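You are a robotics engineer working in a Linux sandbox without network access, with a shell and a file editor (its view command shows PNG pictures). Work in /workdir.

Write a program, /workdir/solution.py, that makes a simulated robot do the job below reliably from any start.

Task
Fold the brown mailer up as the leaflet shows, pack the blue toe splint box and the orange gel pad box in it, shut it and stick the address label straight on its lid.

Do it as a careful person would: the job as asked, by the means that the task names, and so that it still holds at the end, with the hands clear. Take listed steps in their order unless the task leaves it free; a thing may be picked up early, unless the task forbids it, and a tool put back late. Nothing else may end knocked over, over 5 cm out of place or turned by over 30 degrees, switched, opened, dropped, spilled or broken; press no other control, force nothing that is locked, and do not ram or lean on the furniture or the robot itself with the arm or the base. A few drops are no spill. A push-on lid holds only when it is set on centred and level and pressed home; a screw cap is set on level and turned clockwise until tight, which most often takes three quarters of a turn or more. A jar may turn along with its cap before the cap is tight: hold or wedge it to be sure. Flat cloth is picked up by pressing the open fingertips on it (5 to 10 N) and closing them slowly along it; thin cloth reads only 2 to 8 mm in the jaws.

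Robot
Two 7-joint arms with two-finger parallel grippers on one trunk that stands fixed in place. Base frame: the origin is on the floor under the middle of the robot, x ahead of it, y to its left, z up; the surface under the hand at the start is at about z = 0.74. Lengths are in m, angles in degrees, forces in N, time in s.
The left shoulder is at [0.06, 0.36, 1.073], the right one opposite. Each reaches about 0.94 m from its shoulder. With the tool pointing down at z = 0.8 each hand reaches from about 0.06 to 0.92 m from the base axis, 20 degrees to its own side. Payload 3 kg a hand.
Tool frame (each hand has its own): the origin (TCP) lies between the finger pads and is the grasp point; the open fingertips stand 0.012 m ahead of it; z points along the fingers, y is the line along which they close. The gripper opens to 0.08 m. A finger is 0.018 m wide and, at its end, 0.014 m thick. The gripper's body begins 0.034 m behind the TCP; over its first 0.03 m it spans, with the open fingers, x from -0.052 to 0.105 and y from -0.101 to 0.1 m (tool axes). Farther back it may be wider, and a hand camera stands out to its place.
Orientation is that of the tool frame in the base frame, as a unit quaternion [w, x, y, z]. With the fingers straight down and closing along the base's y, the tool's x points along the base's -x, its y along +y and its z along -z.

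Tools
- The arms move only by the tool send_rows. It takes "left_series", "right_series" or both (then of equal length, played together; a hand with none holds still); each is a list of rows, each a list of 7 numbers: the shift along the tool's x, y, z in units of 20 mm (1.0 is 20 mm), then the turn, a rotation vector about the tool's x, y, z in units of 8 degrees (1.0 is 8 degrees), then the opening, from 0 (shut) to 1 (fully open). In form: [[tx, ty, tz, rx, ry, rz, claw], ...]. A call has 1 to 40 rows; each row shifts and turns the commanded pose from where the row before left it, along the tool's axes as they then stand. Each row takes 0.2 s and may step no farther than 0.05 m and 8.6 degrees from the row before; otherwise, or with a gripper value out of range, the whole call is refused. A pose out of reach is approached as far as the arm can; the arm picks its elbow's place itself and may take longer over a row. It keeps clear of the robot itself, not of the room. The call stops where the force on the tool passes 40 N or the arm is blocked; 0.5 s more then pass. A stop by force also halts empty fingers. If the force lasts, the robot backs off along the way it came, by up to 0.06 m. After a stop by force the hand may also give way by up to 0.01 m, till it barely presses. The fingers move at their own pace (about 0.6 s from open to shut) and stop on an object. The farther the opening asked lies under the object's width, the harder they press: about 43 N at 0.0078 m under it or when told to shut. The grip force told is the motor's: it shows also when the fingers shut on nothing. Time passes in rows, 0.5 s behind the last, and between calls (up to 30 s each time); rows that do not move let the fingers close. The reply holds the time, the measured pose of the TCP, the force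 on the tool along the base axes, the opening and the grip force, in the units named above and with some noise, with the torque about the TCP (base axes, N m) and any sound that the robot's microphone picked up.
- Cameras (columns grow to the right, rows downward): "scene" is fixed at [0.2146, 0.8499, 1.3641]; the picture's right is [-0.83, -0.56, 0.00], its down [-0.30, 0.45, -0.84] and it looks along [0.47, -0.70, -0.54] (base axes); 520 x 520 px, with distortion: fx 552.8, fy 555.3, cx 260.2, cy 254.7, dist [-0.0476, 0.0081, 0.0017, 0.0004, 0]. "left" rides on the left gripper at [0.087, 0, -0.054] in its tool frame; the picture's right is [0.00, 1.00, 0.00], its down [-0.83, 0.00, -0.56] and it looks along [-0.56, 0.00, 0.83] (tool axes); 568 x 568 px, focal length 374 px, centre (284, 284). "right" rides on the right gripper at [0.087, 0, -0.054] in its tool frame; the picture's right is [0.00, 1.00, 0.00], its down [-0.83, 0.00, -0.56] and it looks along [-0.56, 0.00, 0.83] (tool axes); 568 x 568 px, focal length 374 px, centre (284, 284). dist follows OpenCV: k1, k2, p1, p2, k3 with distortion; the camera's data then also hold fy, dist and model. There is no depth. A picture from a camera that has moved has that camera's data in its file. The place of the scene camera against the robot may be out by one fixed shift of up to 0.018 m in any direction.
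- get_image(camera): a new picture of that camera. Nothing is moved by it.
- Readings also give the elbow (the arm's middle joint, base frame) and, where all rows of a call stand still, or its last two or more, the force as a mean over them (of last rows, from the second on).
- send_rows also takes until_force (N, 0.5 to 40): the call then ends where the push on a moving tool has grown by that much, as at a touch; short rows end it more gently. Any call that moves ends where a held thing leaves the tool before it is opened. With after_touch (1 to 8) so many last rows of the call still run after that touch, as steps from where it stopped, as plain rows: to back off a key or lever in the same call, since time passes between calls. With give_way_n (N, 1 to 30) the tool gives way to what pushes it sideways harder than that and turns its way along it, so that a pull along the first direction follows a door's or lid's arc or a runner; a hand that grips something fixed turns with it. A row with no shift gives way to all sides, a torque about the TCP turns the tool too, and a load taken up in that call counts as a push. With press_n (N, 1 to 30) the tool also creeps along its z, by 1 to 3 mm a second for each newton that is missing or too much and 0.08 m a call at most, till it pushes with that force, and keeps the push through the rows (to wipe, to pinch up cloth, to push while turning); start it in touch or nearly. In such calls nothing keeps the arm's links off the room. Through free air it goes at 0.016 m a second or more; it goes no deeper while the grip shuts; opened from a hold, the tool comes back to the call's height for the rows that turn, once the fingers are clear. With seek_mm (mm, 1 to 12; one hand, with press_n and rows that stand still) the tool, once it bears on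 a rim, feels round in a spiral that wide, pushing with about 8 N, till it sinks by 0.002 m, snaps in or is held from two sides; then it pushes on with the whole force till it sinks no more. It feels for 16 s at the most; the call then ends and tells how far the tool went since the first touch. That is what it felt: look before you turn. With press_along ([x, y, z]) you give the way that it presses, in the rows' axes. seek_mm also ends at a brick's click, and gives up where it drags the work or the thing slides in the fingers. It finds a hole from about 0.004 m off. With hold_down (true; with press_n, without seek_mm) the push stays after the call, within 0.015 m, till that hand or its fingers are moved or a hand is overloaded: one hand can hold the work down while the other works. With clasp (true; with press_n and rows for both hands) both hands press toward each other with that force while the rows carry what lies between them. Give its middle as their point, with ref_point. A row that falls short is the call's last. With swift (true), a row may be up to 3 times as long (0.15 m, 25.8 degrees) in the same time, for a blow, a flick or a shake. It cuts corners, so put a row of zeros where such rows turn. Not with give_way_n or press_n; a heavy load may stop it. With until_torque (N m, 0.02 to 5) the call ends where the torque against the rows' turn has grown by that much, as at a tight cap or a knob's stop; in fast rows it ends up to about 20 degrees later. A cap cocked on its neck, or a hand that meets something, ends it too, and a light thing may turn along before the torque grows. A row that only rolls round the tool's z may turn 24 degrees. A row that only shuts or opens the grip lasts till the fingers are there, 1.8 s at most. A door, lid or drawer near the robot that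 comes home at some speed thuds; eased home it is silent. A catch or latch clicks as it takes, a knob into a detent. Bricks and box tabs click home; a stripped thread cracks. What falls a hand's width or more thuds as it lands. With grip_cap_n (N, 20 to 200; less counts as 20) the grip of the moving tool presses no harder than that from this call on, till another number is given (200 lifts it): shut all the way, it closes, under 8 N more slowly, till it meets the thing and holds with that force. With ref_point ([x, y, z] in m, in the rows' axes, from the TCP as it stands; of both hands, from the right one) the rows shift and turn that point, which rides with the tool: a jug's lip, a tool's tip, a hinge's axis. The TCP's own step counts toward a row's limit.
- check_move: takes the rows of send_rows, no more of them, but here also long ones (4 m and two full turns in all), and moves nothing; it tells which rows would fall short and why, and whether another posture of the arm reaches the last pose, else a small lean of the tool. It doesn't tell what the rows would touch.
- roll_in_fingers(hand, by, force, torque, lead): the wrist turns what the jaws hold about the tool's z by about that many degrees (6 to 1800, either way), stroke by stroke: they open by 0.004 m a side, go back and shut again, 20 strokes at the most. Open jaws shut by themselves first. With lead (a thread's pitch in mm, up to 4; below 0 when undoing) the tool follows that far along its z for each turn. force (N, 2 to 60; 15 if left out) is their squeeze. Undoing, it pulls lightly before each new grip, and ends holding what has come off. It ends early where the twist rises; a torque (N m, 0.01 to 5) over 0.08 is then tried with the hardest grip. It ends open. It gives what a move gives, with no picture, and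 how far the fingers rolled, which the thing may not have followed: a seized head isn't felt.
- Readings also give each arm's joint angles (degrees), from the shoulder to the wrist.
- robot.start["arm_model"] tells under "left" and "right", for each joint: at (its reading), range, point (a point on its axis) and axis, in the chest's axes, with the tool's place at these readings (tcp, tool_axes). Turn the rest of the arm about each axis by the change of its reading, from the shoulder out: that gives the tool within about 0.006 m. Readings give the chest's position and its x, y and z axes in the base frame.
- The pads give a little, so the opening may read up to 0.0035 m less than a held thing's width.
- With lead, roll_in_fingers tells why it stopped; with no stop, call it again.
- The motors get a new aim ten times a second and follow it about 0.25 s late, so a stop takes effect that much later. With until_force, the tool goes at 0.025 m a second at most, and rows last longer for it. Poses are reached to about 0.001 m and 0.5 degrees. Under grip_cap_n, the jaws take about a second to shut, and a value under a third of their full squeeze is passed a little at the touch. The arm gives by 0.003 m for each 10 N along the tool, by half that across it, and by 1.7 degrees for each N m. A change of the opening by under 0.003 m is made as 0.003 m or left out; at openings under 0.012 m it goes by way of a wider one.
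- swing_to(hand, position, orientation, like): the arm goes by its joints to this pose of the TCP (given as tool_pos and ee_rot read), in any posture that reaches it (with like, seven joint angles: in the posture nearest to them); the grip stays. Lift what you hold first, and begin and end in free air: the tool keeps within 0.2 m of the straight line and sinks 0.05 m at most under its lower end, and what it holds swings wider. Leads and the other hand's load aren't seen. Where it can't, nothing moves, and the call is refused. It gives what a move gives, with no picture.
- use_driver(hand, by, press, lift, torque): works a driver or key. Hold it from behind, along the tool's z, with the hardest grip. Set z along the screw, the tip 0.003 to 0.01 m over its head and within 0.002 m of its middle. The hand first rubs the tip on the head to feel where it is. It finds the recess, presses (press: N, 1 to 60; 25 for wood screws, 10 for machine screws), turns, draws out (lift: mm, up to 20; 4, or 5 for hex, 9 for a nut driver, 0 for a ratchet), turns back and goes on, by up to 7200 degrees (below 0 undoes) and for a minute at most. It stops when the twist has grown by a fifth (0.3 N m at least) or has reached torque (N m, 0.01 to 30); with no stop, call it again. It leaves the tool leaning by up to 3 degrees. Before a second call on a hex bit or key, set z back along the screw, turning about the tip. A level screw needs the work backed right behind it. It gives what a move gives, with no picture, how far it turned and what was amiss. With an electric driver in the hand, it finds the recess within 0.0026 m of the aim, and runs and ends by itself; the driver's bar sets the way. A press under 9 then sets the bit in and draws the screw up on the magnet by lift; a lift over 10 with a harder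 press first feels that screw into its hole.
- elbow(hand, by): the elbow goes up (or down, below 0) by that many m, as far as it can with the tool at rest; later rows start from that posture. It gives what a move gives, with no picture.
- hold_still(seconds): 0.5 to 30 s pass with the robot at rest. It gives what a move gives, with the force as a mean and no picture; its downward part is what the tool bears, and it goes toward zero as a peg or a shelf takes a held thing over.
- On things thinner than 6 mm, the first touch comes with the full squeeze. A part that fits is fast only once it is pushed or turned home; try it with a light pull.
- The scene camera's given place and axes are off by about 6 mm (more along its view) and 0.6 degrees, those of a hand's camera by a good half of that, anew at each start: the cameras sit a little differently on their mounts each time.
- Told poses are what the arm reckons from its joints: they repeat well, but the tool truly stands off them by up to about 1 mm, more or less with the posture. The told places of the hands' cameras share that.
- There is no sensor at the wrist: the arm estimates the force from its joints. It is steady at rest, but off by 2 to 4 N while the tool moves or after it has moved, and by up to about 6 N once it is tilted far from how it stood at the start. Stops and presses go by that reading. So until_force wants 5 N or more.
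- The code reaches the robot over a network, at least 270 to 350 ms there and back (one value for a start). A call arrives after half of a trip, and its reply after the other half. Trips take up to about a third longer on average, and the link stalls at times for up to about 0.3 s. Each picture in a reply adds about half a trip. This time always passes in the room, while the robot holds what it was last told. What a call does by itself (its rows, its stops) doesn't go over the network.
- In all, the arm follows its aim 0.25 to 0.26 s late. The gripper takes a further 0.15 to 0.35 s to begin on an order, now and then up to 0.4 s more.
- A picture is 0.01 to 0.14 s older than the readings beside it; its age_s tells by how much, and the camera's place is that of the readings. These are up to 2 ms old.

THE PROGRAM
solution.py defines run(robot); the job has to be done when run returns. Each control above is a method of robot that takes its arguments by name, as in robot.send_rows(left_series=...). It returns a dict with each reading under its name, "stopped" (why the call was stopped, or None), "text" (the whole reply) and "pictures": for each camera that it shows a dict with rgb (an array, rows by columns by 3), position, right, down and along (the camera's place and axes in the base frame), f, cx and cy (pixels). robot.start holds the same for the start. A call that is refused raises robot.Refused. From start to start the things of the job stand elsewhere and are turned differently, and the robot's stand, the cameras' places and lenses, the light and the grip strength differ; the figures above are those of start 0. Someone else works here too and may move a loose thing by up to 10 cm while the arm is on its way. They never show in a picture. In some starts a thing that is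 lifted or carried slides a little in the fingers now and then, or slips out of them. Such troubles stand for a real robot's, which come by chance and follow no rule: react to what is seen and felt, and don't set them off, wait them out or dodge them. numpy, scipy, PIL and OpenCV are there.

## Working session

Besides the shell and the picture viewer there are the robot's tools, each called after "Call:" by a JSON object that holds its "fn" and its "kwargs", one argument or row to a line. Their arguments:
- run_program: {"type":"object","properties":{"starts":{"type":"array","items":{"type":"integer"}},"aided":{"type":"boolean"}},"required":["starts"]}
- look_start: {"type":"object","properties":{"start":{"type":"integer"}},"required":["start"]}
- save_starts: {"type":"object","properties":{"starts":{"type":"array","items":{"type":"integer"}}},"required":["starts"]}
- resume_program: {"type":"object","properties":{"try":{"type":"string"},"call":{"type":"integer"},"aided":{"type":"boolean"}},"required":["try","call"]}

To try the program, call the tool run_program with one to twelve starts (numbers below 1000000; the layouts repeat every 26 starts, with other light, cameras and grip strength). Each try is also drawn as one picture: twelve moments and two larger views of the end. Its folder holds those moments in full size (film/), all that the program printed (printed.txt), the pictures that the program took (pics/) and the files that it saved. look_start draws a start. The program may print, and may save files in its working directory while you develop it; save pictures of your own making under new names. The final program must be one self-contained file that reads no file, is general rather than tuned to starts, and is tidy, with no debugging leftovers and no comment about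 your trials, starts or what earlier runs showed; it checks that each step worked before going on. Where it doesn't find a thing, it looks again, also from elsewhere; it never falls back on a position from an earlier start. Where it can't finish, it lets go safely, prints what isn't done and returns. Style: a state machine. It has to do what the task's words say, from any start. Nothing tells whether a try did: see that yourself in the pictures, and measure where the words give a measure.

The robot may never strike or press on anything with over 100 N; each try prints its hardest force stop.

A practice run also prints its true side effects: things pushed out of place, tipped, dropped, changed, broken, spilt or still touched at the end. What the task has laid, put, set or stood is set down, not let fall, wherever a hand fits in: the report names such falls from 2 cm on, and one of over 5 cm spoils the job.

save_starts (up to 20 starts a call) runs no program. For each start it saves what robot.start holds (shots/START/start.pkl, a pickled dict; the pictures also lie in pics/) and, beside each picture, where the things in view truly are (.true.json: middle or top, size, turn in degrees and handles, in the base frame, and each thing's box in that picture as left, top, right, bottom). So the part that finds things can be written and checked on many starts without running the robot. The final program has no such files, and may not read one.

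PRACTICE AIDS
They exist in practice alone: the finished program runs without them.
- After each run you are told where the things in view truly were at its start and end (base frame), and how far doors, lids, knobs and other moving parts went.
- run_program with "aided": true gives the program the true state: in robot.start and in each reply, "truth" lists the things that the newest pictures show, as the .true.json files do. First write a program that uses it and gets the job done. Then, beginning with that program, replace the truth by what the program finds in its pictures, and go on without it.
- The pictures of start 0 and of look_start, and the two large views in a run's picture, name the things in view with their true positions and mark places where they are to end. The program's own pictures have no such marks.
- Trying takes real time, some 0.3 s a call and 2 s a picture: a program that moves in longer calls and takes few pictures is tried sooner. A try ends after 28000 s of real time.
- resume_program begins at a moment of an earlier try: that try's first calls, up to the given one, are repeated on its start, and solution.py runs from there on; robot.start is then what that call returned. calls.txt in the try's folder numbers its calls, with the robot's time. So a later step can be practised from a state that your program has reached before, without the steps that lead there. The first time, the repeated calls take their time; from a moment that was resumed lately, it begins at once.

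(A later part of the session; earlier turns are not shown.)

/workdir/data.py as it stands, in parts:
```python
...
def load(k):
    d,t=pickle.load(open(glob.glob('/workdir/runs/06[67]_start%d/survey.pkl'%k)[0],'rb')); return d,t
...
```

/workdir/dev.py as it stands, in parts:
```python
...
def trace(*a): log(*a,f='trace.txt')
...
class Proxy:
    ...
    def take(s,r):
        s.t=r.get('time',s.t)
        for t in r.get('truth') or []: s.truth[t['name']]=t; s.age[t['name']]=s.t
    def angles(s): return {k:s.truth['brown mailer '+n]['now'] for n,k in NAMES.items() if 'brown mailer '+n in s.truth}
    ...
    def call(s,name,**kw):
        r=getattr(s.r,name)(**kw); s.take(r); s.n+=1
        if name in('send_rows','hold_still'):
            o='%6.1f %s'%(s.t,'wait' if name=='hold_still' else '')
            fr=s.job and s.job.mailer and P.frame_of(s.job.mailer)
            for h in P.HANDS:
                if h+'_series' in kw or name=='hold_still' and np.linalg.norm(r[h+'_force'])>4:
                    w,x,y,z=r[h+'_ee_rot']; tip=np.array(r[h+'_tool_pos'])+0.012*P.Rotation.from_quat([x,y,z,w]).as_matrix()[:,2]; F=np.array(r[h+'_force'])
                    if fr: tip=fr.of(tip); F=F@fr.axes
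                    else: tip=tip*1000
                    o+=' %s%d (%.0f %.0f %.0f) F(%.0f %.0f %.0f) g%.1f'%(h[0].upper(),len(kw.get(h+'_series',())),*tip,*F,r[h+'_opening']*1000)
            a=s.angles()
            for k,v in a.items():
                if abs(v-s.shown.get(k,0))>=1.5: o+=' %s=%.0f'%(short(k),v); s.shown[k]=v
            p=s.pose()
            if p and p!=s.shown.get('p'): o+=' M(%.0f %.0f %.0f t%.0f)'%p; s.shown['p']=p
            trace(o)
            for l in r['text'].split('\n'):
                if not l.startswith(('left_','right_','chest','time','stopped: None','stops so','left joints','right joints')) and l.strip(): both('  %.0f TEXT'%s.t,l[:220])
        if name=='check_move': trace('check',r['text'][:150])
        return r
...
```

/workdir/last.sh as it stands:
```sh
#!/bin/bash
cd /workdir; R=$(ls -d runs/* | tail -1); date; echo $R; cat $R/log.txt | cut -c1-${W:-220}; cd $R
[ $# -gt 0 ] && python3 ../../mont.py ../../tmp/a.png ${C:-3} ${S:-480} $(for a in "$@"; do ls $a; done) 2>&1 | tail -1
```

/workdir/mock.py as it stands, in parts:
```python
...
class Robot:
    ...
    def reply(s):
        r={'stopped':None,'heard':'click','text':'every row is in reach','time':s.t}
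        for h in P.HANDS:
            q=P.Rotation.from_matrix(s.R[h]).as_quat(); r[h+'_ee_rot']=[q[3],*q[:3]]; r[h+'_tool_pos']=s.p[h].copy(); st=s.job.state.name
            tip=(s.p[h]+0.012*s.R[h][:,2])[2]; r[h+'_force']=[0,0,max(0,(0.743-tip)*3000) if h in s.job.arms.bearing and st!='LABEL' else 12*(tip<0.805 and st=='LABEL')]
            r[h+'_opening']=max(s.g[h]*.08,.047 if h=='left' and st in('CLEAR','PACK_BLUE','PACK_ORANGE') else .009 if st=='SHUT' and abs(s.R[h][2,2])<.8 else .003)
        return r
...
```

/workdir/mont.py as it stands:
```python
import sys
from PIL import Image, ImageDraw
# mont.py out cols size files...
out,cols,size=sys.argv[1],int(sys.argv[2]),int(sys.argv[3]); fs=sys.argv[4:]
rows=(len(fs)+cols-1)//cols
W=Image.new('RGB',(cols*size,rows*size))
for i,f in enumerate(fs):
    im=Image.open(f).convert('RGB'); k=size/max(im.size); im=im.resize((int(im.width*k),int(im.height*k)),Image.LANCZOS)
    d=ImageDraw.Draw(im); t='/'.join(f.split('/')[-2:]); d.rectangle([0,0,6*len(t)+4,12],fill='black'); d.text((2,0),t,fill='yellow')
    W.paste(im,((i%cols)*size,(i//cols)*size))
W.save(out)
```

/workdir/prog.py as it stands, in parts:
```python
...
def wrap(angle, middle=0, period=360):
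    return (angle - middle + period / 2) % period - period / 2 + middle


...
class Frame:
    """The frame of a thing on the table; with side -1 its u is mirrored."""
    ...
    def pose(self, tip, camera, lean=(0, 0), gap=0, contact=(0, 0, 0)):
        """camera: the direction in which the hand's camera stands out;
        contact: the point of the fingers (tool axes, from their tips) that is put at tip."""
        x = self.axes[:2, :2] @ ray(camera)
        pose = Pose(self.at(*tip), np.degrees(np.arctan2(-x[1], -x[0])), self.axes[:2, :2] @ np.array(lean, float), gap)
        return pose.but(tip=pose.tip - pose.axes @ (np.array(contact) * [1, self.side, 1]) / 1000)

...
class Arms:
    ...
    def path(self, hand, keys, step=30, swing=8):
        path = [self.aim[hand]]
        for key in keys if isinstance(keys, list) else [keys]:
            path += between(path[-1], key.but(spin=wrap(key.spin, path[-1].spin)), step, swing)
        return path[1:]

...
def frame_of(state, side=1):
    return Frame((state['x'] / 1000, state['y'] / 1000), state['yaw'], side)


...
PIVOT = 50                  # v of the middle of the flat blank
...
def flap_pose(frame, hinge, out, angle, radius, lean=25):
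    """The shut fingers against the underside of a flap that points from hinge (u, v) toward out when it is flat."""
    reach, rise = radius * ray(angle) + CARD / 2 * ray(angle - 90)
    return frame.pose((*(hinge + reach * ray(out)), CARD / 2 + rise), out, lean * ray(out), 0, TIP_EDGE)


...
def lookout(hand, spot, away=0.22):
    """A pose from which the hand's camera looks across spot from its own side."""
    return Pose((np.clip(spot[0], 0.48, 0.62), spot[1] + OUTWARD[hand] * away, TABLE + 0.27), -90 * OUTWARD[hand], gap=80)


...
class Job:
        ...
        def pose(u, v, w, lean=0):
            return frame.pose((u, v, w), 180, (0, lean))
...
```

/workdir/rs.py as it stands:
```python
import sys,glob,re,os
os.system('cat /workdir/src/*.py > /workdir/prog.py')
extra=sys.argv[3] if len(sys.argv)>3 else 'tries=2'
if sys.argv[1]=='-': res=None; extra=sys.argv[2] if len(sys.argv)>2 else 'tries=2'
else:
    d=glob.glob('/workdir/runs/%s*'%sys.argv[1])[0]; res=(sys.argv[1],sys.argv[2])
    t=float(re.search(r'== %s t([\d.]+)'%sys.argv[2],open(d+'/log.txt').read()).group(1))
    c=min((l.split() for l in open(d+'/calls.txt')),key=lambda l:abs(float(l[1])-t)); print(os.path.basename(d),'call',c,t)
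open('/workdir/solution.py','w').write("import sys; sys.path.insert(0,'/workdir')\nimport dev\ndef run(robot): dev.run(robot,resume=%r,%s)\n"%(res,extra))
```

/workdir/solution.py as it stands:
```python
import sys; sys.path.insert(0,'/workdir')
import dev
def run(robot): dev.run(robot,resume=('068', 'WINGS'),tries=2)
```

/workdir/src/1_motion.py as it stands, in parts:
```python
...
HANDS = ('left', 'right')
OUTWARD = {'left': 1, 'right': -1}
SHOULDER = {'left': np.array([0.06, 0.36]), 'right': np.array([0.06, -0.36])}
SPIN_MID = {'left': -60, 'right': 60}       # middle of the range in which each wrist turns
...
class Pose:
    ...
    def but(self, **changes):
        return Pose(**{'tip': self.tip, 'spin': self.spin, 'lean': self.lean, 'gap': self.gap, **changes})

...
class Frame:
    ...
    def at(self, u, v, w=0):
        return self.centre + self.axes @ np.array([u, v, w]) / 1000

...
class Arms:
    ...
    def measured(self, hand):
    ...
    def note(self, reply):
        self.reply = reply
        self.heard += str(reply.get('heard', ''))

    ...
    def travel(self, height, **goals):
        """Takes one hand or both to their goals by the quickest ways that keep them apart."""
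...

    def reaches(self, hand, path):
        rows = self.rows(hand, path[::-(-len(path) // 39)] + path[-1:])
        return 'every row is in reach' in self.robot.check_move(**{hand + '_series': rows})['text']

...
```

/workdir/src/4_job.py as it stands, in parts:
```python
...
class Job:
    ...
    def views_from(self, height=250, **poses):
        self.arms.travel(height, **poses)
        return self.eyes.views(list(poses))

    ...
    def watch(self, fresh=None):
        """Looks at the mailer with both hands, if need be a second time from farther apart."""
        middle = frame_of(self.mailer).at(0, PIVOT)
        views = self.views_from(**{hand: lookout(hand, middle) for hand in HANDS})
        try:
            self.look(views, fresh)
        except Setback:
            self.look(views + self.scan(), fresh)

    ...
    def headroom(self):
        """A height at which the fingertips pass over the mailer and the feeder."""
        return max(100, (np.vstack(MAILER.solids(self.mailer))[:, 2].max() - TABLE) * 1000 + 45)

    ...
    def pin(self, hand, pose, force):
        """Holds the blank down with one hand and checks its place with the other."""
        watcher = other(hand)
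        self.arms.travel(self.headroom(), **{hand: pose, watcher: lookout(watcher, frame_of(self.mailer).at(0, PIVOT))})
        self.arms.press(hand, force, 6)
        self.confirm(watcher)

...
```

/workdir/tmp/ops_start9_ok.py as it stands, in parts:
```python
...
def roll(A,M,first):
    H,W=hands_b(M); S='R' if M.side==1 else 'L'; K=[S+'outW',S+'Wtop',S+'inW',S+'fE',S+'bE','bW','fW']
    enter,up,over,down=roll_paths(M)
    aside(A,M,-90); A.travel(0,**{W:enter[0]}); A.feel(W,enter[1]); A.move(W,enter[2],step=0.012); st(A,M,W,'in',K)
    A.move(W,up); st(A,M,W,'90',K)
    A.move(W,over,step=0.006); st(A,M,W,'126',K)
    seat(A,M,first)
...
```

```bash
cd /workdir && R=$(ls -d runs/072*); cat $R/trace.txt | cut -c1-200 | tail -70; ls $R; python3 -c "
import pickle
s=pickle.load(open('shots/0/start.pkl','rb'))
print([k for k in s])
print(s['arm_model']['left'])"
```

```text
  54.5  L15 (124 -80 3) F(-1 9 18) g79.2 M(468 152 -83 t0)
  55.8  L2 (125 -0 25) F(-1 1 1) g80.1 M(466 152 -83 t0)
##   56 track r2 q0.98 0.1s (468 153 -83.4) e(1.6 0.5 -0.4)
  57.9  L3 (125 0 10) F(0 1 1) g80.1 R3 (357 3 270) F(-1 -0 2) g80.1
  59.4  L3 (125 1 3) F(-4 -3 18) g79.9 M(467 152 -84 t0)
  60.5  L1 (125 1 3) F(-4 -3 20) g79.9
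  69.3  L40 (115 146 3) F(3 -3 15) g79.9 M(498 67 -17 t0)
  73.4  L16 (63 174 3) F(3 -0 14) g79.6 M(528 56 8 t0)
  74.6  L2 (126 1 25) F(2 -1 0) g80.1 M(528 58 8 t0)
##   75 track r3 q0.99 0.1s (529 58 8.4) e(1.1 0.1 0.4)
  81.5  L27 (124 -0 9) F(2 -0 2) g80.1 R27 (-52 -196 270) F(0 1 -0) g80.1
  83.0  L3 (125 -1 3) F(-1 3 13) g79.6 M(528 57 8 t0)
  84.1  L1 (125 -1 3) F(-4 4 20) g79.6 M(529 57 8 t0)
  92.9  L40 (79 144 3) F(8 -3 19) g79.2 M(582 85 80 t0)
  95.0  L6 (55 159 3) F(8 -2 21) g79.2 M(582 98 90 t0)
  96.3  L2 (125 2 23) F(0 -2 0) g80.1 M(579 99 90 t0)
##   96 track r4 q0.93 0.1s (580 98 90.2) e(1.4 -0.6 0.2)
  98.5  L3 (124 -1 9) F(-1 -1 1) g80.1 R3 (-218 75 270) F(1 -0 -0) g80.1
 100.0  L3 (124 -1 3) F(2 5 18) g80.1
 101.1  L1 (124 -1 3) F(2 5 21) g80.1
 102.7  L4 (125 20 3) F(1 -8 18) g79.6 M(563 100 91 t0)
 104.0  L2 (125 2 24) F(-0 -2 1) g80.1 M(561 100 91 t0)
##   104 track r5 q1.00 0.1s (562 100 91.0) e(1.4 -0.2 0.0)
 107.7  L11 (220 45 270) F(1 -1 1) g80.1 R11 (-30 113 11) F(-0 0 -0) g44.0
 109.2  R3 (-30 113 5) F(-4 5 18) g44.0 M(561 101 91 t0)
 110.2  R1 (-30 113 5) F(-5 7 21) g44.0
##   110 track l6 q0.99 0.1s (563 100 91.1) e(1.6 -0.6 0.1)
 113.7  L10 (150 192 10) F(0 -2 2) g0.0 R10 (-30 113 5) F(-3 7 20) g44.0
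 116.0  L7 (151 191 -20) F(-0 -2 3) g0.0 R7 (-30 113 5) F(-4 6 21) g44.0
 117.2  L2 (136 192 -15) F(11 -2 2) g0.0 R2 (-31 112 5) F(-6 4 21) g44.0 M(562 101 92 t0)
 122.3  L21 (54 192 23) F(0 -2 3) g0.0 R21 (-31 112 5) F(-4 4 20) g44.0 Rwing=148
 128.1 wait R0 (-31 112 5) F(-4 4 20) g44.0
 131.2  L11 (114 192 36) F(-0 -1 2) g0.0 R11 (-30 112 5) F(-5 4 20) g44.0 Rwing=86
 132.5  R2 (-31 113 25) F(-1 -1 -0) g44.0
 135.9  L12 (219 45 270) F(1 -2 0) g79.9 R12 (-220 54 270) F(1 -0 0) g80.1
##   136 track l7,r8 q1.00 0.1s (563 100 91.4) e(1.3 -0.6 -0.6) Rwing 85/86
 140.1  L10 (123 -1 10) F(0 -2 1) g79.9 R10 (-220 62 269) F(1 1 1) g80.1
 141.6  L3 (123 -1 3) F(3 3 16) g79.9
 142.7  L1 (123 -1 3) F(3 5 21) g79.9
##   143 track r9 q0.98 0.1s (564 100 91.3) e(1.6 -0.9 -0.7)
 144.6  L2 (122 0 3) F(2 -7 18) g79.4 M(559 100 90 t0)
 145.9  L2 (124 2 25) F(-0 -2 1) g79.9 M(557 100 90 t0)
##   146 track r10 q1.00 0.1s (558 99 90.3) e(1.5 -0.7 0.3)
 149.7  L11 (30 113 12) F(1 -2 2) g44.4 R11 (-221 51 269) F(1 1 1) g80.1
 151.2  L3 (30 113 5) F(1 3 22) g44.0
##   151 track r11 q1.00 0.1s (558 100 90.3) e(1.4 -0.5 0.3)
 154.6  L10 (30 113 5) F(0 3 22) g44.0 R10 (-150 192 11) F(-1 0 -1) g0.0
 156.9  L7 (30 113 5) F(1 3 22) g44.0 R7 (-149 192 -21) F(2 -0 -0) g0.0
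 158.1  L2 (31 112 5) F(4 2 21) g44.2 R2 (-134 193 -15) F(-7 1 -0) g0.0 M(558 100 90 t0)
 162.5  L21 (31 112 5) F(3 2 22) g44.2 R21 (-88 192 42) F(1 1 -0) g0.0 Lwing=93
##   162 TEXT right hand out of reach, approached as far as the arm can: row 15 (row 15: the arm would meet the other arm; short by 0.005 m and 0.0 degrees)
## 162 PRINT Could not crease the wings of the lid: a pose was out of reach.
 163.9  R1 (-89 193 43) F(1 0 -0) g29.9
 166.9  R15 (-114 194 141) F(1 0 0) g29.9 Lwing=49
##   167 TEXT right hand out of reach, approached as far as the arm can: row 11 (row 11: joint 6, 7 at its end (1 is at the shoulder); short by 0.013 m and 3.0 degrees)
## 167 PRINT The right hand is not clear: a pose was out of reach.
 168.0  L1 (31 112 5) F(3 2 21) g44.2
 172.4  L18 (47 113 193) F(-1 -0 1) g44.4 M(557 101 90 t0)
## == WINGS1 t172.4 real 168 
 173.5  L9 (47 113 218) F(-0 -1 2) g44.4 R9 (-115 194 149) F(1 2 0) g29.9
##   174 TEXT right hand out of reach, approached as far as the arm can: row 1 (row 1: joint 6, 7 at its end (1 is at the shoulder); short by 0.02 m and 1.0 degrees)
## 174 PRINT Could not crease the wings of the lid: a pose was out of reach.
 174.6  L1 (47 113 218) F(-0 -1 2) g44.4
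 175.9  L2 (47 113 218) F(-1 -1 1) g44.4
 177.0  R1 (-114 194 149) F(1 1 0) g29.9
 178.3  R8 (-117 195 157) F(1 1 -1) g29.9
##   178 TEXT right hand out of reach, approached as far as the arm can: row 2 (row 2: joint 5, 6, 7 at its end (1 is at the shoulder); short by 0.012 m and 1.0 degrees)
## 178 PRINT The right hand is not clear: a pose was out of reach.
## 178 PRINT Not done: crease the wings of the lid; crease the tuck flap; raise the back wall; raise the front wall; fold the left ears in; fold the right ears in; roll the right wall in; roll the lef
## END t178.3 real 172 front=0 back=-0 lid=-0 tuck=-0 Rfear=0 Rbear=0 Rwing=86 Router=0 Rtop=0 Rinner=0 Lfear=0 Lbear=0 Lwing=49 Louter=0 Ltop=0 Linner=0
calls.txt
film
film.png
log.txt
looks.pkl
pics
printed.txt
snap
solution.py
trace.txt
views
['stopped', 'text', 'time', 'left_tool_pos', 'left_ee_rot', 'left_force', 'left_moment', 'left_opening', 'left_grasp_force', 'left_joint angles', 'left_elbow', 'right_tool_pos', 'right_ee_rot', 'right_force', 'right_moment', 'right_opening', 'right_grasp_force', 'right_joint angles', 'right_elbow', 'chest position', 'chest axes', 'pictures', 'arm_model']
{'at': [2.87, -31.56, 1.21, 152.44, 0.81, 59.14, 3.6], 'range': [[-164.0, 164.0], [-99.0, 99.0], [-164.0, 164.0], [6.0, 174.0], [-164.0, 164.0], [-33.0, 179.0], [-209.0, 119.0]], 'point': [[0.06, 0.36, 0.0], [0.06, 0.36, 0.0], [-0.1052, 0.3683, 0.2693], [-0.0351, 0.363, 0.3124], [0.336, 0.3391, 0.1861], [0.336, 0.3391, 0.1861], [0.4238, 0.3336, 0.0791]], 'axis': [[0.0, 0.0, -1.0], [0.0501, 0.9987, 0.0], [0.5227, -0.0262, -0.8521], [0.0681, 0.9976, 0.0111], [-0.8566, 0.0528, 0.5134], [0.0609, 0.9981, -0.0011], [0.0006, 0.001, 1.0]], 'slides': [False, False, False, False, False, False, False], 'tcp': [0.4238, 0.3335, -0.0209], 'tool_axes':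 [[-1.0, -0.0019, 0.0006], [-0.0019, 1.0, -0.001], [-0.0006, -0.001, -1.0]]}
```

```bash
cd /workdir && python3 - <<'E'
s=open('dev.py').read()
s=s.replace("""r[h+'_opening']*1000)
            a=s.angles()""","""r[h+'_opening']*1000)
                    J=np.array(r[h+'_joint angles'])
                    if np.abs(J-s.shown.get(h,0)).max()>12: o+=' J'+','.join('%.0f'%x for x in J); s.shown[h]=J
            a=s.angles()""")
s=s.replace("""        r=getattr(s.r,name)(**kw); s.take(r); s.n+=1
""","""        r=getattr(s.r,name)(**kw); s.take(r); s.n+=1
        if name not in('get_image','check_move'):
            with open('moves.pkl','ab') as o: pickle.dump((name,kw,{k:v for k,v in r.items() if k not in('pictures','truth')}),o)
""")
s=s.replace("if name in('send_rows','hold_still'):","if name in('send_rows','hold_still','swing_to','elbow'):").replace("if h+'_series' in kw or name","if h+'_series' in kw or kw.get('hand')==h or name")
open('dev.py','w').write(s)
E
python3 rs.py 068 WINGS "tries=1,until='TUCK'"
```

```text
068_start9 call ['25', '43.3', 's', 'send_rows'] 43.3
```

Call:
{"fn": "resume_program", "kwargs": {
  "try": "068_start9",
  "call": 25,
  "aided": true
}}

```text
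start 9: the program ran to its end; ended at 166 s after 54 calls; force stops 0; side effects: none; picture: runs/073_start9/film.png
truly, at the start (base frame, m): brown mailer middle [0.536, 0.162, 0.741], turned -81.0 degrees; blue toe splint box middle [0.604, 0.457, 0.749], turned 46.0 degrees; brown mailer inside top [0.54, 0.163, 0.743], turned -81.0 degrees; orange gel pad box middle [0.804, 0.395, 0.748], turned 15.0 degrees; address label middle [0.719, -0.194, 0.815], turned -58.0 degrees; brown mailer left inner wall middle [0.507, 0.351, 0.741], turned to 0.0 degrees (shut 90.0, open 0.0); brown mailer left wall top middle [0.512, 0.318, 0.741], turned to 0.0 degrees (shut 90.0, open 0.0); brown mailer left outer wall middle [0.517, 0.285, 0.741], turned to -0.0 degrees (shut 90.0, open 0.0); brown mailer left back ear middle [0.603, 0.289, 0.741], turned to 0.0 degrees (shut 90.0, open 0.0); brown mailer left front ear middle [0.434, 0.263, 0.741], turned to -0.0 degrees (shut 90.0, open 0.0); brown mailer right inner wall middle [0.565, -0.027, 0.741], turned to 0.0 degrees (shut 90.0, open 0.0); brown mailer right wall top middle [0.56, 0.006, 0.741], turned to 0.0 degrees (shut 90.0, open 0.0); brown mailer right outer wall middle [0.555, 0.04, 0.741], turned to -0.0 degrees (shut 90.0, open 0.0); brown mailer right back ear middle [0.638, 0.062, 0.741], turned to 0.0 degrees (shut 90.0, open 0.0); brown mailer left lid wing middle [0.691, 0.292, 0.741], turned to 0.0 degrees (shut 90.0, open 0.0); label feeder middle [0.755, -0.172, 0.777], turned -58.0 degrees
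truly, at the end (base frame, m): brown mailer middle [0.561, 0.1, 0.742], turned 91.0 degrees; blue toe splint box middle [0.616, 0.461, 0.749], turned 180.0 degrees; brown mailer inside top [0.557, 0.1, 0.743], turned 91.0 degrees; orange gel pad box middle [0.804, 0.395, 0.748], turned 15.0 degrees; address label middle [0.719, -0.194, 0.815], turned -58.0 degrees; brown mailer left lid wing middle [0.39, -0.001, 0.756], turned to 40.1 degrees (shut 90.0, open 0.0); brown mailer left back ear middle [0.477, -0.016, 0.742], turned to 0.0 degrees (shut 90.0, open 0.0); brown mailer right lid wing middle [0.387, 0.182, 0.764], turned to 84.7 degrees (shut 90.0, open 0.0); brown mailer lid middle [0.389, 0.098, 0.741], turned to -0.0 degrees (shut 90.0, open 0.0); brown mailer tuck flap middle [0.307, 0.096, 0.741], turned to -0.0 degrees (shut 90.0, open 0.0); brown mailer back wall middle [0.474, 0.099, 0.742], turned to -0.0 degrees (shut 90.0, open 0.0); brown mailer right back ear middle [0.474, 0.214, 0.742], turned to 0.0 degrees (shut 90.0, open 0.0); brown mailer left outer wall middle [0.563, -0.023, 0.742], turned to -0.0 degrees (shut 90.0, open 0.0); brown mailer left wall top middle [0.564, -0.057, 0.742], turned to 0.0 degrees (shut 90.0, open 0.0); brown mailer right outer wall middle [0.559, 0.224, 0.742], turned to 0.0 degrees (shut 90.0, open 0.0); brown mailer left inner wall middle [0.564, -0.091, 0.742], turned to -0.0 degrees (shut 90.0, open 0.0)
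truly, parts that move: brown mailer left inner wall turns from 90 (shut) to 0 (open) degrees: 0 at the start, 0 to 0 on the way, -0 at the end; brown mailer left wall top turns from 90 (shut) to 0 (open) degrees: 0 at the start, 0 to 0 on the way, 0 at the end; brown mailer left outer wall turns from 90 (shut) to 0 (open) degrees: -0 at the start, -0 to -0 on the way, -0 at the end; brown mailer left back ear turns from 90 (shut) to 0 (open) degrees: 0 at the start, 0 to 0 on the way, 0 at the end; brown mailer left front ear turns from 90 (shut) to 0 (open) degrees: -0 at the start, -0 to -0 on the way, 0 at the end; brown mailer right inner wall turns from 90 (shut) to 0 (open) degrees: 0 at the start, 0 to 0 on the way, 0 at the end; brown mailer right wall top turns from 90 (shut) to 0 (open) degrees: 0 at the start, 0 to 0.2 on the way, 0.2 at the end; brown mailer right outer wall turns from 90 (shut) to 0 (open) degrees: -0 at the start, -0 to -0 on the way, 0 at the end
Could not crease the wings of the lid: a pose was out of reach.
The right hand is not clear: a pose was out of reach.
Not done: crease the wings of the lid; crease the tuck flap; raise the back wall; raise the front wall; fold the left ears in; fold the right ears in; roll the right wall in; roll the left wall in; pack the toe splint box; pack the gel pad box; shut the lid; stick the label on.
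```

```bash
cd /workdir && R=$(ls -d runs/073*); grep -v '^##' $R/trace.txt | sed -E 's/F\([^)]*\) g[0-9.]+//g' | cut -c1-170 | tail -50
```

```text
  47.5  L15 (125 2 10)  J30,38,2,115,-2,28,-47 R15 (343 -88 270)  J-3,-10,24,137,5,52,-73 M(536 162 -81 t0)
  48.9  L3 (126 3 3)  M(537 162 -81 t0)
  50.0  L1 (126 3 3) 
  54.5  L15 (124 -80 3)  J37,32,1,128,-1,19,-42 M(471 153 -83 t0)
  55.8  L2 (125 0 25)  M(468 154 -83 t0)
  57.9  L3 (124 -1 9)  R3 (357 1 270) 
  59.3  L3 (125 0 3)  M(468 153 -83 t0)
  60.4  L1 (125 0 3) 
  69.3  L40 (115 145 3)  J41,45,-13,103,18,33,9 M(500 65 -15 t0)
  73.4  L16 (63 172 3)  J41,46,-19,104,24,34,30 M(532 54 11 t0)
  74.6  L2 (125 2 24)  M(532 55 12 t0)
  81.4  L26 (124 -0 10)  J11,47,15,100,-19,36,-131 R26 (-64 -186 270) 
  82.9  L3 (125 -1 3) 
  84.0  L1 (125 -1 3)  M(533 55 12 t0)
  85.0  L1 (125 -1 3) 
  93.9  L40 (77 148 3)  J15,33,1,127,-0,20,-77 M(579 89 83 t0)
  95.5  L4 (61 158 3)  M(579 97 90 t0)
  96.9  L2 (125 3 22)  M(577 99 91 t0)
  99.0  L3 (124 -0 11)  R3 (-218 74 270) 
 100.5  L3 (124 -1 3)  M(578 99 91 t0)
 101.5  L1 (124 -1 3) 
 103.2  L4 (124 18 3)  M(562 99 91 t0)
 104.5  L2 (124 2 24)  M(560 100 91 t0)
 108.1  L11 (220 47 271)  J10,-13,-5,140,-1,52,-84 R11 (-30 113 11)  J22,38,22,126,-9,9,-44
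 109.6  R3 (-30 113 5) 
 110.7  R1 (-30 113 5) 
 114.2  L10 (150 192 12)  J36,16,-17,157,94,28,-161 R10 (-30 113 5) 
 116.4  L7 (150 192 -20)  R7 (-30 113 5) 
 117.7  L2 (135 193 -13)  R2 (-31 112 5)  Rwing=2
 122.7  L21 (54 192 25)  R21 (-31 112 5)  Rwing=145 M(561 100 91 t0)
 128.6 wait R0 (-31 112 5) 
 131.6  L11 (113 192 37)  R11 (-31 112 5)  Rwing=85
 132.9  R2 (-31 114 25) 
 137.1  L13 (220 47 272)  J8,-13,-3,140,-0,52,-84 R13 (-220 52 270)  J-4,-4,31,130,2,53,-64
 141.5  L11 (30 114 12)  J17,25,16,144,51,7,-108 R11 (-219 54 270) 
 143.0  L3 (29 113 5) 
 144.1  L1 (29 113 5) 
 148.5  L10 (29 113 5)  R10 (-150 192 11)  J5,32,40,139,101,-0,-154
 150.7  L7 (29 113 5)  R7 (-151 192 -21) 
 152.0  L2 (30 112 5)  R2 (-136 193 -16) 
 155.9  L21 (30 112 5)  R21 (-101 192 41)  J-3,42,55,127,121,-16,-177 Lwing=77
 157.4  R1 (-101 193 41) 
 160.2  R15 (-126 193 138)  J-1,29,52,120,158,-33,-208 Lwing=40
 161.3  L1 (30 112 5) 
 165.7  L17 (45 112 193)  J26,-6,3,146,1,40,-61
```

```bash
cd /workdir && cat > tmp/k1.py <<'E'
import sys; sys.path.insert(0,'/workdir')
import numpy as np, prog as P, geom as G
from scipy.optimize import least_squares
from scipy.spatial.transform import Rotation as Rot
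def sols(h,pose,j3):
    A=G.ARM[h]; out=[]
    for j5 in (0,90,-90,150,-150):
      for j6 in (-15,30):
        def f(x):
            q=np.insert(x,2,np.radians(j3)); p,R,_,_=A.fk(q); return np.r_[p-pose.tcp,.3*Rot.from_matrix(pose.axes@R.T).as_rotvec()]
        r=least_squares(f,np.radians([20,30,130,j5,j6,-60-j5]))
        q=np.degrees(np.insert(r.x,2,np.radians(j3))); q[4]=P.wrap(q[4]); q[6]=P.wrap(q[6],-45); q[5]=P.wrap(q[5],73)
        if r.cost<1e-9 and not any(abs(q-o).max()<2 for o in out) and q[5]>-40 and 0<q[3]<180 and abs(q[1])<99: out.append(q)
    return out
if __name__=='__main__':
  for side,h in((-1,'right'),(1,'left')):
    fr=P.Frame((.555,.1),90,side)
    for a in (-16,148):
        p=P.flap_pose(fr,(82,192),0,a,44); print(h,a,p.tip.round(3),p.spin,p.lean)
        for j3 in (-60,-40,-20,0,20,40): print('   ',*[q.round().astype(int) for q in sols(h,p,j3)])
E
python3 tmp/k1.py; python3 - <<'E'
import pickle,glob
f=open(glob.glob('/workdir/runs/073*/moves.pkl')[0],'rb')
try:
    while 1:
        n,kw,r=pickle.load(f)
        if r['time']>130: print(r['time'],n,[k for k in kw],r['right_joint angles'],r['right_elbow'])
except EOFError: pass
E
```

```text
right -16 [ 0.363 -0.032  0.724] 89.99999999999999 [ -0. -25.]
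    [ 116   58  -60  143  119   59 -126]
    [  92   37  -40  140  112   37 -136]
    [ 48  42 -20 139 -69 -36  14] [  71   31  -20  138  110   26 -143]
    [ 27  38   0 142 -62 -25  -1] [  50   29    0  137  110   17 -148]
    [ 10  39  20 148 -34 -19 -32] [  29   32   20  135  112    8 -157]
    [ -2  42  40 150  12 -18 -74] [ -18   51   40  134 -113    6   32]
right 148 [0.363 0.046 0.762] 89.99999999999999 [ -0. -25.]
    [ 117   51  -60  135  110   50 -115]
    [  97   35  -40  134  103   32 -121]
    [ 55  39 -20 127 -87 -31  42] [  77   29  -20  133   99   22 -124]
    [ 35  37   0 127 -94 -20  42] [  57   28    0  132   96   13 -126]
    [  38   29   20  132   92    5 -128] [  21   40   20  116 -145  -13   91]
    [ 10  36  40 143  21 -10 -70] [  14   43   40  116  146  -13 -196] [  18   35   40  133   83   -6 -125] [ -5  45  40 132 -92   4  24]
left -16 [0.363 0.232 0.724] -90.00000000000001 [ 0. 25.]
    [  91   47  -60  157  111   62 -156]
    [  65   29  -40  155  105   41 -163]
    [ 16  39 -20 151 -79 -38 -14] [  43   23  -20  154  103   31 -167]
    [ -8  36   0 153 -79 -25 -21] [  22   22    0  153  102   24 -169]
    [-30  37  20 159 -59 -15 -46] [   0   24   20  153  101   16 -172]
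    [ -59   50   40  152 -101    7  -16] [-41  38  40 165  -7 -13 -91] [ -22   30   40  151  101    6 -177] [-36  44  40 136 171 -10  95]
left 148 [0.363 0.154 0.762] -90.00000000000001 [ 0. 25.]
    [  99   32  -60  155  106   46 -145]
    [  77   21  -40  154  103   33 -149]
    [ 29  31 -20 151 -81 -35   3] [  56   17  -20  153  101   26 -151]
    [  6  29   0 152 -81 -25  -2] [  35   16    0  153  100   21 -153]
    [-15  30  20 155 -73 -16 -15] [  14   17   20  152   99   15 -155]
    [ -24   38   40  136 -171  -10   90] [-30  31  40 163 -27 -12 -58] [  -6   21   40  152   99    8 -158] [ -39   39   40  150 -100   -1    4]
131.6 send_rows ['right_series', 'left_series'] [22.3, 38.7, 21.3, 125.4, -9.0, 8.7, -43.9] [0.2868, -0.2349, 1.271]
132.9 send_rows ['right_series'] [20.7, 35.8, 23.1, 126.8, -8.3, 10.4, -43.8] [0.279, -0.2422, 1.2852]
137.1 send_rows ['left_series', 'right_series'] [-3.7, -3.5, 31.4, 129.8, 2.1, 53.2, -63.6] [0.114, -0.3201, 1.393]
141.5 send_rows ['left_series', 'right_series'] [-3.6, -3.4, 31.4, 129.7, 2.0, 53.2, -63.6] [0.114, -0.3201, 1.393]
143.0 send_rows ['left_series'] [-3.6, -3.4, 31.4, 129.7, 2.0, 53.2, -63.6] [0.114, -0.3201, 1.393]
144.1 send_rows ['left_series'] [-3.6, -3.4, 31.4, 129.7, 2.0, 53.2, -63.6] [0.114, -0.3201, 1.393]
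148.5 send_rows ['left_series', 'right_series'] [5.4, 31.8, 40.4, 138.8, 101.2, -0.5, -153.7] [0.2742, -0.2862, 1.3079]
150.7 send_rows ['left_series', 'right_series', 'until_force'] [13.9, 35.4, 30.7, 134.4, 112.4, 2.8, -165.6] [0.284, -0.2611, 1.2899]
152.0 send_rows ['left_series', 'right_series'] [14.4, 35.8, 32.4, 133.2, 110.8, 1.0, -162.4] [0.2831, -0.2571, 1.2882]
155.9 send_rows ['left_series', 'right_series'] [-3.2, 42.1, 55.0, 127.0, 121.3, -16.3, -176.8] [0.31, -0.3059, 1.276]
157.4 send_rows ['right_series', 'grip_cap_n'] [-3.1, 42.0, 55.0, 127.1, 121.3, -16.2, -176.7] [0.31, -0.3059, 1.276]
160.2 send_rows ['right_series'] [-1.4, 28.7, 51.8, 119.8, 157.6, -32.6, -208.3] [0.258, -0.2999, 1.3259]
161.3 send_rows ['left_series', 'grip_cap_n'] [-1.6, 28.8, 51.9, 119.8, 157.5, -32.5, -208.3] [0.259, -0.3008, 1.3249]
165.7 send_rows ['left_series'] [-1.7, 28.8, 52.0, 119.8, 157.5, -32.5, -208.3] [0.259, -0.3008, 1.3249]
```

```bash
cd /workdir && python3 - <<'E'
s=open('src/1_motion.py').read()
s=s.replace('''    def reaches(self, hand, path):''','''    def swing(self, hand, pose):
        """Goes through free air by the joints, into the plain posture: the elbow on top and the wrist not flipped."""
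        ahead, aside = pose.tcp[:2] - SHOULDER[hand]
        bearing = np.degrees(np.arctan2(-OUTWARD[hand] * aside, ahead))
        pose = pose.but(spin=wrap(pose.spin, SPIN_MID[hand]), gap=self.aim[hand].gap)
        self.note(self.robot.swing_to(hand=hand, position=pose.tcp.tolist(),
                                      orientation=np.roll(Rotation.from_matrix(pose.axes).as_quat(), 1).tolist(),
                                      like=[float(bearing), 0, 0, 130, 0, 50, float(bearing + OUTWARD[hand] * pose.spin)]))
        self.aim[hand] = pose
        self.aim[hand] = self.measured(hand)

    def unwind(self, hand):
        """Undoes the twist that an arm gathers on its way."""
        joints = self.reply[hand + '_joint angles']
        if abs(joints[2]) > 12 or abs(joints[4]) > 45:
            self.swing(hand, self.aim[hand])

    def reaches(self, hand, path):''')
open('src/1_motion.py','w').write(s)
s=open('src/4_job.py').read()
s=s.replace('''        self.arms.travel(self.headroom(), **{hand: pose, watcher: lookout(watcher, frame_of(self.mailer).at(0, PIVOT))})
''','''        self.arms.travel(self.headroom(), **{hand: pose, watcher: lookout(watcher, frame_of(self.mailer).at(0, PIVOT))})
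        self.arms.unwind(watcher)
''')
s=s.replace('''        views = self.views_from(**{hand: lookout(hand, middle) for hand in HANDS})
        try:''','''        views = self.views_from(**{hand: lookout(hand, middle) for hand in HANDS})
        for hand in HANDS:
            self.arms.unwind(hand)
        try:''')
open('src/4_job.py','w').write(s)
E
python3 rs.py 068 WINGS "tries=1,until='LEFT_EARS'"
cat > tr.sh <<'E'
#!/bin/bash
# trace of the last run between two times
cd /workdir; R=$(ls -d runs/* | tail -1); awk -v a=${1:-0} -v b=${2:-9999} '{t=($1=="##")?$2:$1; if (t+0>0) T=t+0; if (T>=a && T<=b) print}' $R/trace.txt | cut -c1-${W:-190}
E
chmod +x tr.sh
```

```text
068_start9 call ['25', '43.3', 's', 'send_rows'] 43.3
```

Call:
{"fn": "resume_program", "kwargs": {
  "try": "068_start9",
  "call": 25,
  "aided": true
}}

```text
start 9: the program ran to its end; ended at 168 s after 54 calls; force stops 0; side effects: none; picture: runs/074_start9/film.png
truly, at the start (base frame, m): brown mailer middle [0.536, 0.162, 0.741], turned -81.0 degrees; blue toe splint box middle [0.604, 0.457, 0.749], turned 46.0 degrees; brown mailer inside top [0.54, 0.163, 0.743], turned -81.0 degrees; orange gel pad box middle [0.804, 0.395, 0.748], turned 15.0 degrees; address label middle [0.719, -0.194, 0.815], turned -58.0 degrees; brown mailer left inner wall middle [0.507, 0.351, 0.741], turned to 0.0 degrees (shut 90.0, open 0.0); brown mailer left wall top middle [0.512, 0.318, 0.741], turned to 0.0 degrees (shut 90.0, open 0.0); brown mailer left outer wall middle [0.517, 0.285, 0.741], turned to -0.0 degrees (shut 90.0, open 0.0); brown mailer left back ear middle [0.603, 0.289, 0.741], turned to 0.0 degrees (shut 90.0, open 0.0); brown mailer left front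 ear middle [0.434, 0.263, 0.741], turned to -0.0 degrees (shut 90.0, open 0.0); brown mailer right inner wall middle [0.565, -0.027, 0.741], turned to 0.0 degrees (shut 90.0, open 0.0); brown mailer right wall top middle [0.56, 0.006, 0.741], turned to 0.0 degrees (shut 90.0, open 0.0); brown mailer right outer wall middle [0.555, 0.04, 0.741], turned to -0.0 degrees (shut 90.0, open 0.0); brown mailer right back ear middle [0.638, 0.062, 0.741], turned to 0.0 degrees (shut 90.0, open 0.0); brown mailer left lid wing middle [0.691, 0.292, 0.741], turned to 0.0 degrees (shut 90.0, open 0.0); label feeder middle [0.755, -0.172, 0.777], turned -58.0 degrees
truly, at the end (base frame, m): brown mailer middle [0.561, 0.103, 0.742], turned 92.0 degrees; blue toe splint box middle [0.616, 0.461, 0.749], turned 180.0 degrees; brown mailer inside top [0.557, 0.103, 0.743], turned 92.0 degrees; orange gel pad box middle [0.804, 0.395, 0.748], turned 15.0 degrees; address label middle [0.719, -0.194, 0.815], turned -58.0 degrees; brown mailer left lid wing middle [0.391, -0.001, 0.756], turned to 40.9 degrees (shut 90.0, open 0.0); brown mailer left back ear middle [0.479, -0.015, 0.742], turned to 0.0 degrees (shut 90.0, open 0.0); brown mailer right lid wing middle [0.386, 0.181, 0.764], turned to 86.1 degrees (shut 90.0, open 0.0); brown mailer lid middle [0.389, 0.098, 0.741], turned to 0.0 degrees (shut 90.0, open 0.0); brown mailer tuck flap middle [0.307, 0.095, 0.741], turned to -0.0 degrees (shut 90.0, open 0.0); brown mailer back wall middle [0.474, 0.1, 0.742], turned to -0.0 degrees (shut 90.0, open 0.0); brown mailer right back ear middle [0.472, 0.215, 0.742], turned to 0.0 degrees (shut 90.0, open 0.0); brown mailer left outer wall middle [0.565, -0.021, 0.742],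 turned to 0.0 degrees (shut 90.0, open 0.0); brown mailer left wall top middle [0.566, -0.055, 0.742], turned to 0.0 degrees (shut 90.0, open 0.0); brown mailer right outer wall middle [0.557, 0.227, 0.742], turned to 0.0 degrees (shut 90.0, open 0.0); brown mailer left inner wall middle [0.567, -0.088, 0.742], turned to -0.0 degrees (shut 90.0, open 0.0)
truly, parts that move: brown mailer left inner wall turns from 90 (shut) to 0 (open) degrees: 0 at the start, 0 to 0 on the way, -0 at the end; brown mailer left wall top turns from 90 (shut) to 0 (open) degrees: 0 at the start, 0 to 0 on the way, 0 at the end; brown mailer left outer wall turns from 90 (shut) to 0 (open) degrees: -0 at the start, -0 to -0 on the way, 0 at the end; brown mailer left back ear turns from 90 (shut) to 0 (open) degrees: 0 at the start, 0 to 0 on the way, 0 at the end; brown mailer left front ear turns from 90 (shut) to 0 (open) degrees: -0 at the start, -0 to -0 on the way, 0 at the end; brown mailer right inner wall turns from 90 (shut) to 0 (open) degrees: 0 at the start, 0 to 0 on the way, 0 at the end; brown mailer right wall top turns from 90 (shut) to 0 (open) degrees: 0 at the start, 0 to 0.2 on the way, 0.2 at the end; brown mailer right outer wall turns from 90 (shut) to 0 (open) degrees: -0 at the start, -0 to -0 on the way, 0 at the end
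Could not crease the wings of the lid: a pose was out of reach.
The right hand is not clear: a pose was out of reach.
Not done: crease the wings of the lid; crease the tuck flap; raise the back wall; raise the front wall; fold the left ears in; fold the right ears in; roll the right wall in; roll the left wall in; pack the toe splint box; pack the gel pad box; shut the lid; stick the label on.
```

```bash
cd /workdir && ./last.sh; ./tr.sh 104 | grep -E 'J-?[0-9]+,' | sed -E 's/F\([^)]*\) g[0-9.]+//g'
```

```text
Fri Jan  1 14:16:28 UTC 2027
runs/074_start9
resumed 43.3 43.3
== WINGS t43.3 real 0 
  50 track r1 q0.95 0.1s (538 161 -81.1) e(1.3 -0.5 -0.1)
  56 track r2 q0.98 0.1s (480 154 -83.2) e(1.8 0.3 -0.2)
  75 track r3 q1.00 0.1s (535 61 9.9) e(1.8 -0.2 -0.1)
  97 track r4 q0.98 0.1s (582 99 87.6) e(2.1 -0.2 -0.4)
  105 track r5 q0.99 0.1s (561 101 91.4) e(1.3 -0.3 -0.6)
  111 track l6 q0.99 0.1s (562 102 91.5) e(1.5 0.5 -0.5)
  141 track l7,r8 q1.00 0.1s (562 101 91.7) e(2.0 0.2 -0.3) Rwing 85/86
  146 track r9 q1.00 0.1s (562 101 91.7) e(2.2 -0.0 -0.3)
  158 TEXT right hand out of reach, approached as far as the arm can: row 13 (row 13: the arm would meet the other arm; short by 0.004 m and 0.0 degrees)
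158 PRINT Could not crease the wings of the lid: a pose was out of reach.
  162 TEXT right hand out of reach, approached as far as the arm can: row 10 (row 10: joint 6, 7 at its end (1 is at the shoulder); short by 0.005 m and 1.0 degrees)
162 PRINT The right hand is not clear: a pose was out of reach.
168 PRINT Not done: crease the wings of the lid; crease the tuck flap; raise the back wall; raise the front wall; fold the left ears in; fold the right ears in; roll the right wall in; roll the left wall in; pack the toe
END t167.5 real 176 front=0 back=-0 lid=0 tuck=-0 Rfear=0 Rbear=0 Rwing=86 Router=0 Rtop=0 Rinner=0 Lfear=0 Lbear=0 Lwing=41 Louter=0 Ltop=0 Linner=-0
 108.7  L11 (219 45 271)  J10,-13,-4,141,-2,52,-83 R11 (-31 113 10)  J22,38,22,126,-9,9,-45
 114.6  L10 (149 192 11)  J39,17,-18,157,97,28,-162 R10 (-30 113 5)  M(560 102 92 t0)
 137.6  L12 (219 44 271)  J9,-13,-3,140,-1,52,-84 R12 (-218 56 270)  J-4,-3,32,130,2,53,-64
 140.6  R0 (-220 56 270)  J26,-3,2,130,0,53,-62
 144.5  L11 (29 112 11)  J16,25,18,144,52,6,-108 R11 (-220 57 270) 
 149.6  L10 (29 112 5)  R10 (-150 191 11)  J36,24,10,141,100,14,-146
 153.7  L2 (30 111 5)  R2 (-135 192 -15)  J15,35,31,134,109,2,-161 M(561 102 92 t0)
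 157.8  L21 (30 111 5)  R21 (-100 192 41)  J-4,43,56,127,120,-17,-176 Lwing=78 M(562 102 92 t0)
 162.2  R15 (-125 192 137)  J-2,30,53,119,157,-33,-209 Lwing=41
 167.5  L17 (46 112 193)  J26,-6,3,146,1,40,-60 M(561 103 92 t0)
```

```bash
cd /workdir && cat > tmp/k2.py <<'E'
import sys; sys.path.insert(0,'/workdir')
import numpy as np, geom as G, pickle,glob
def segs(h,q):
    A=G.ARM[h]; x,Q,P,ax=A.fk(np.radians(q)); w=P[4]; j7=x-Q[:,2]*0.207
    return {'upper':(P[0],P[2]),'elb':(P[2],P[3]),'fore':(P[3],w),'wr':(w,j7),'hand':(j7,x-Q[:,2]*.06)}
def d(a,b):
    return np.linalg.norm(np.linspace(*a,15)[:,None]-np.linspace(*b,15),axis=2).min()*1000
def rep(l,r):
    L,R=segs('left',l),segs('right',r); o=sorted((d(L[a],R[b]),a,b) for a in L for b in R)
    return ' '.join('%s/%s %.0f'%(a,b,x) for x,a,b in o[:5])+' Lw %s Rw %s'%(L['wr'][0].round(2),R['wr'][0].round(2))
if __name__=='__main__':
  f=open(glob.glob('/workdir/runs/%s*/moves.pkl'%sys.argv[1])[0],'rb')
  try:
    while 1:
        n,kw,r=pickle.load(f)
        if float(sys.argv[2])<r['time']<float(sys.argv[3]): print(r['time'],np.int32(r['left_joint angles']),np.int32(r['right_joint angles']),rep(r['left_joint angles'],r['right_joint angles']))
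  except EOFError: pass
E
python3 tmp/k2.py 074 113 159; ls runs | sed -n '30,68p' | tr '\n' ' '; grep -n "def wing" -A22 ops.py | head -50
```

```text
114.6 [  38   16  -18  157   96   27 -161] [ 22  38  21 125  -9   8 -44] hand/hand 242 fore/hand 273 wr/hand 273 fore/wr 275 wr/wr 275 Lw [0.34 0.26 0.98] Rw [ 0.39 -0.05  0.94]
116.9 [  37   23  -17  153  103   30 -168] [ 22  38  21 125  -9   8 -44] hand/hand 242 fore/hand 258 wr/hand 258 fore/wr 267 wr/wr 267 Lw [0.35 0.26 0.95] Rw [ 0.39 -0.05  0.94]
118.2 [  39   22  -15  153  104   28 -166] [ 21  38  21 125  -9   9 -44] hand/hand 231 fore/hand 249 wr/hand 249 fore/wr 256 wr/wr 256 Lw [0.34 0.24 0.96] Rw [ 0.39 -0.05  0.94]
123.3 [  45   16   -9  152  101   22 -150] [ 22  38  21 125  -9   9 -44] hand/hand 155 fore/hand 207 wr/hand 207 fore/wr 207 wr/wr 207 Lw [0.32 0.17 0.99] Rw [ 0.39 -0.05  0.94]
129.2 [  45   16   -9  152  101   22 -150] [ 22  38  21 125  -9   9 -44] hand/hand 155 fore/hand 207 fore/wr 207 wr/hand 207 wr/wr 207 Lw [0.32 0.17 0.99] Rw [ 0.39 -0.05  0.94]
132.2 [  40   11  -13  157   93   24 -152] [ 22  38  21 125  -9   9 -44] hand/hand 210 fore/hand 256 wr/hand 256 fore/wr 256 wr/wr 256 Lw [0.33 0.23 1.01] Rw [ 0.39 -0.05  0.94]
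133.5 [  40   11  -13  157   93   24 -152] [ 20  35  23 126  -8  10 -44] hand/hand 206 fore/hand 250 wr/hand 250 fore/wr 251 wr/wr 251 Lw [0.33 0.23 1.01] Rw [ 0.39 -0.05  0.96]
137.6 [  8 -12  -3 140  -1  52 -83] [ -3  -3  31 129   2  53 -63] hand/hand 437 hand/wr 437 wr/hand 437 wr/wr 437 fore/hand 455 Lw [0.42 0.33 1.23] Rw [ 0.43 -0.16  1.23]
140.6 [  8 -12  -3 140  -1  52 -83] [ 26  -2   1 129   0  53 -62] hand/hand 438 hand/wr 438 wr/hand 438 wr/wr 438 fore/hand 456 Lw [0.42 0.33 1.23] Rw [ 0.43 -0.16  1.23]
144.5 [  16   25   17  143   52    6 -108] [ 26  -2   1 129   0  53 -62] wr/hand 329 fore/hand 331 hand/hand 332 fore/wr 392 fore/fore 398 Lw [0.36 0.15 0.97] Rw [ 0.43 -0.16  1.23]
146.0 [  15   26   18  142   52    5 -109] [ 26  -2   1 129   0  53 -62] wr/hand 331 fore/hand 333 hand/hand 336 fore/wr 393 fore/fore 400 Lw [0.36 0.15 0.96] Rw [ 0.43 -0.16  1.23]
149.6 [  15   26   18  142   52    5 -109] [  35   24   10  140  100   14 -145] fore/fore 239 fore/wr 239 wr/fore 239 wr/wr 239 hand/hand 241 Lw [0.36 0.15 0.96] Rw [ 0.33 -0.08  0.98]
151.8 [  15   26   18  142   52    5 -109] [  36   30    9  137  107   14 -153] fore/fore 231 fore/wr 231 wr/fore 231 wr/wr 231 hand/hand 242 Lw [0.36 0.15 0.96] Rw [ 0.34 -0.08  0.95]
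153.7 [  15   26   18  142   52    5 -109] [  15   35   31  133  108    2 -160] fore/fore 212 fore/wr 212 wr/fore 212 wr/wr 212 hand/hand 230 Lw [0.37 0.15 0.96] Rw [ 0.35 -0.06  0.96]
157.8 [  15   26   17  142   52    5 -109] [  -4   42   56  127  119  -16 -176] fore/fore 180 fore/wr 180 wr/fore 180 wr/wr 180 hand/hand 200 Lw [0.37 0.15 0.96] Rw [ 0.37 -0.02  1.02]
031_start8 032_start8 033_start9 034_start9 035_start9 036_start9 037_start9 038_start9 039_start9 040_start9 041_start9 042_start9 043_start9 044_start9 045_start9 046_start9 047_start9 048_start9 049_start9 050_start9 051_start9 052_start9 053_start9 054_start9 055_start9 056_start9 057_start9 058_start9 059_start9 060_start9 061_start9 062_start9 063_start9 064_start9 065_start9 066_start0 066_start1 067_start10 067_start11 137:def wing_pose(M,angle,r=43,lean=25,v=192):
138-    c,s=cs(angle)
139-    return M.pose((82+r*c+1.5*s,v,1.5+r*s-1.5*c),0,(lean,0),0,edge=(-9,0,0))
140:def wing_hold(M,w=11): return M.pose((-30,113,w),180,(-15,0),44)
141-WK=['wing','tuck','lid=']
142:def wing(A,M,deep=148):
143-    W,H=hands_b(M); P=lambda t,r=43: wing_pose(M,t,r)
144-    out=P(-16,64)
145-    A.travel(90,**{H:wing_hold(M),W:out.but(up=0.03)}); A.press(H,22); st(A,M,H,'hold',WK)
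146-    A.feel(W,out); A.move(W,P(-16,45),step=0.012); st(A,M,W,'under',WK)
147-    A.move(W,arc(P,-16,40)); st(A,M,W,'40',WK)
148-    A.move(W,arc(P,40,deep)); st(A,M,W,'deep',WK); st(A,M,H,'   '); A.wait(5)
149-    A.move(W,arc(P,deep,60)); st(A,M,W,'off',WK)
150-    A.lift(H,15)
151-def tuck_pose(M,t,r=44): return flap_pose(M,227,1,t,u=np.interp(t,[10,70],[71,32]),r=r)
152-def tuck_hold(M,w=12): return M.pose((-20,144,w),-90,(0,-24),50)
153-def tuck(A,M,deep=160):
154-    F,L=hands_b(M); P=lambda t,r=44: tuck_pose(M,t,r)
155-    out=M.pose((71,292,-14),90,(0,25),0,edge=(-9,0,0))
156-    A.travel(90,**{F:tuck_hold(M),L:out.but(up=0.03)})
157-    A.press(F,22); st(A,M,F,'hold')
158-    A.feel(L,out); A.move(L,P(-16,48),step=0.012)
159-    A.move(L,arc(P,-16,40)); st(A,M,L,'40',WK)
160-    A.move(L,arc(P,40,deep)); st(A,M,L,'deep',WK); st(A,M,F,'   '); A.wait(10)
161-    A.move(L,arc(P,deep,60)); st(A,M,L,'off',WK)
162-
163-def pack(A,M,name,level):
164-    """M: side 1 frame in A"""
```

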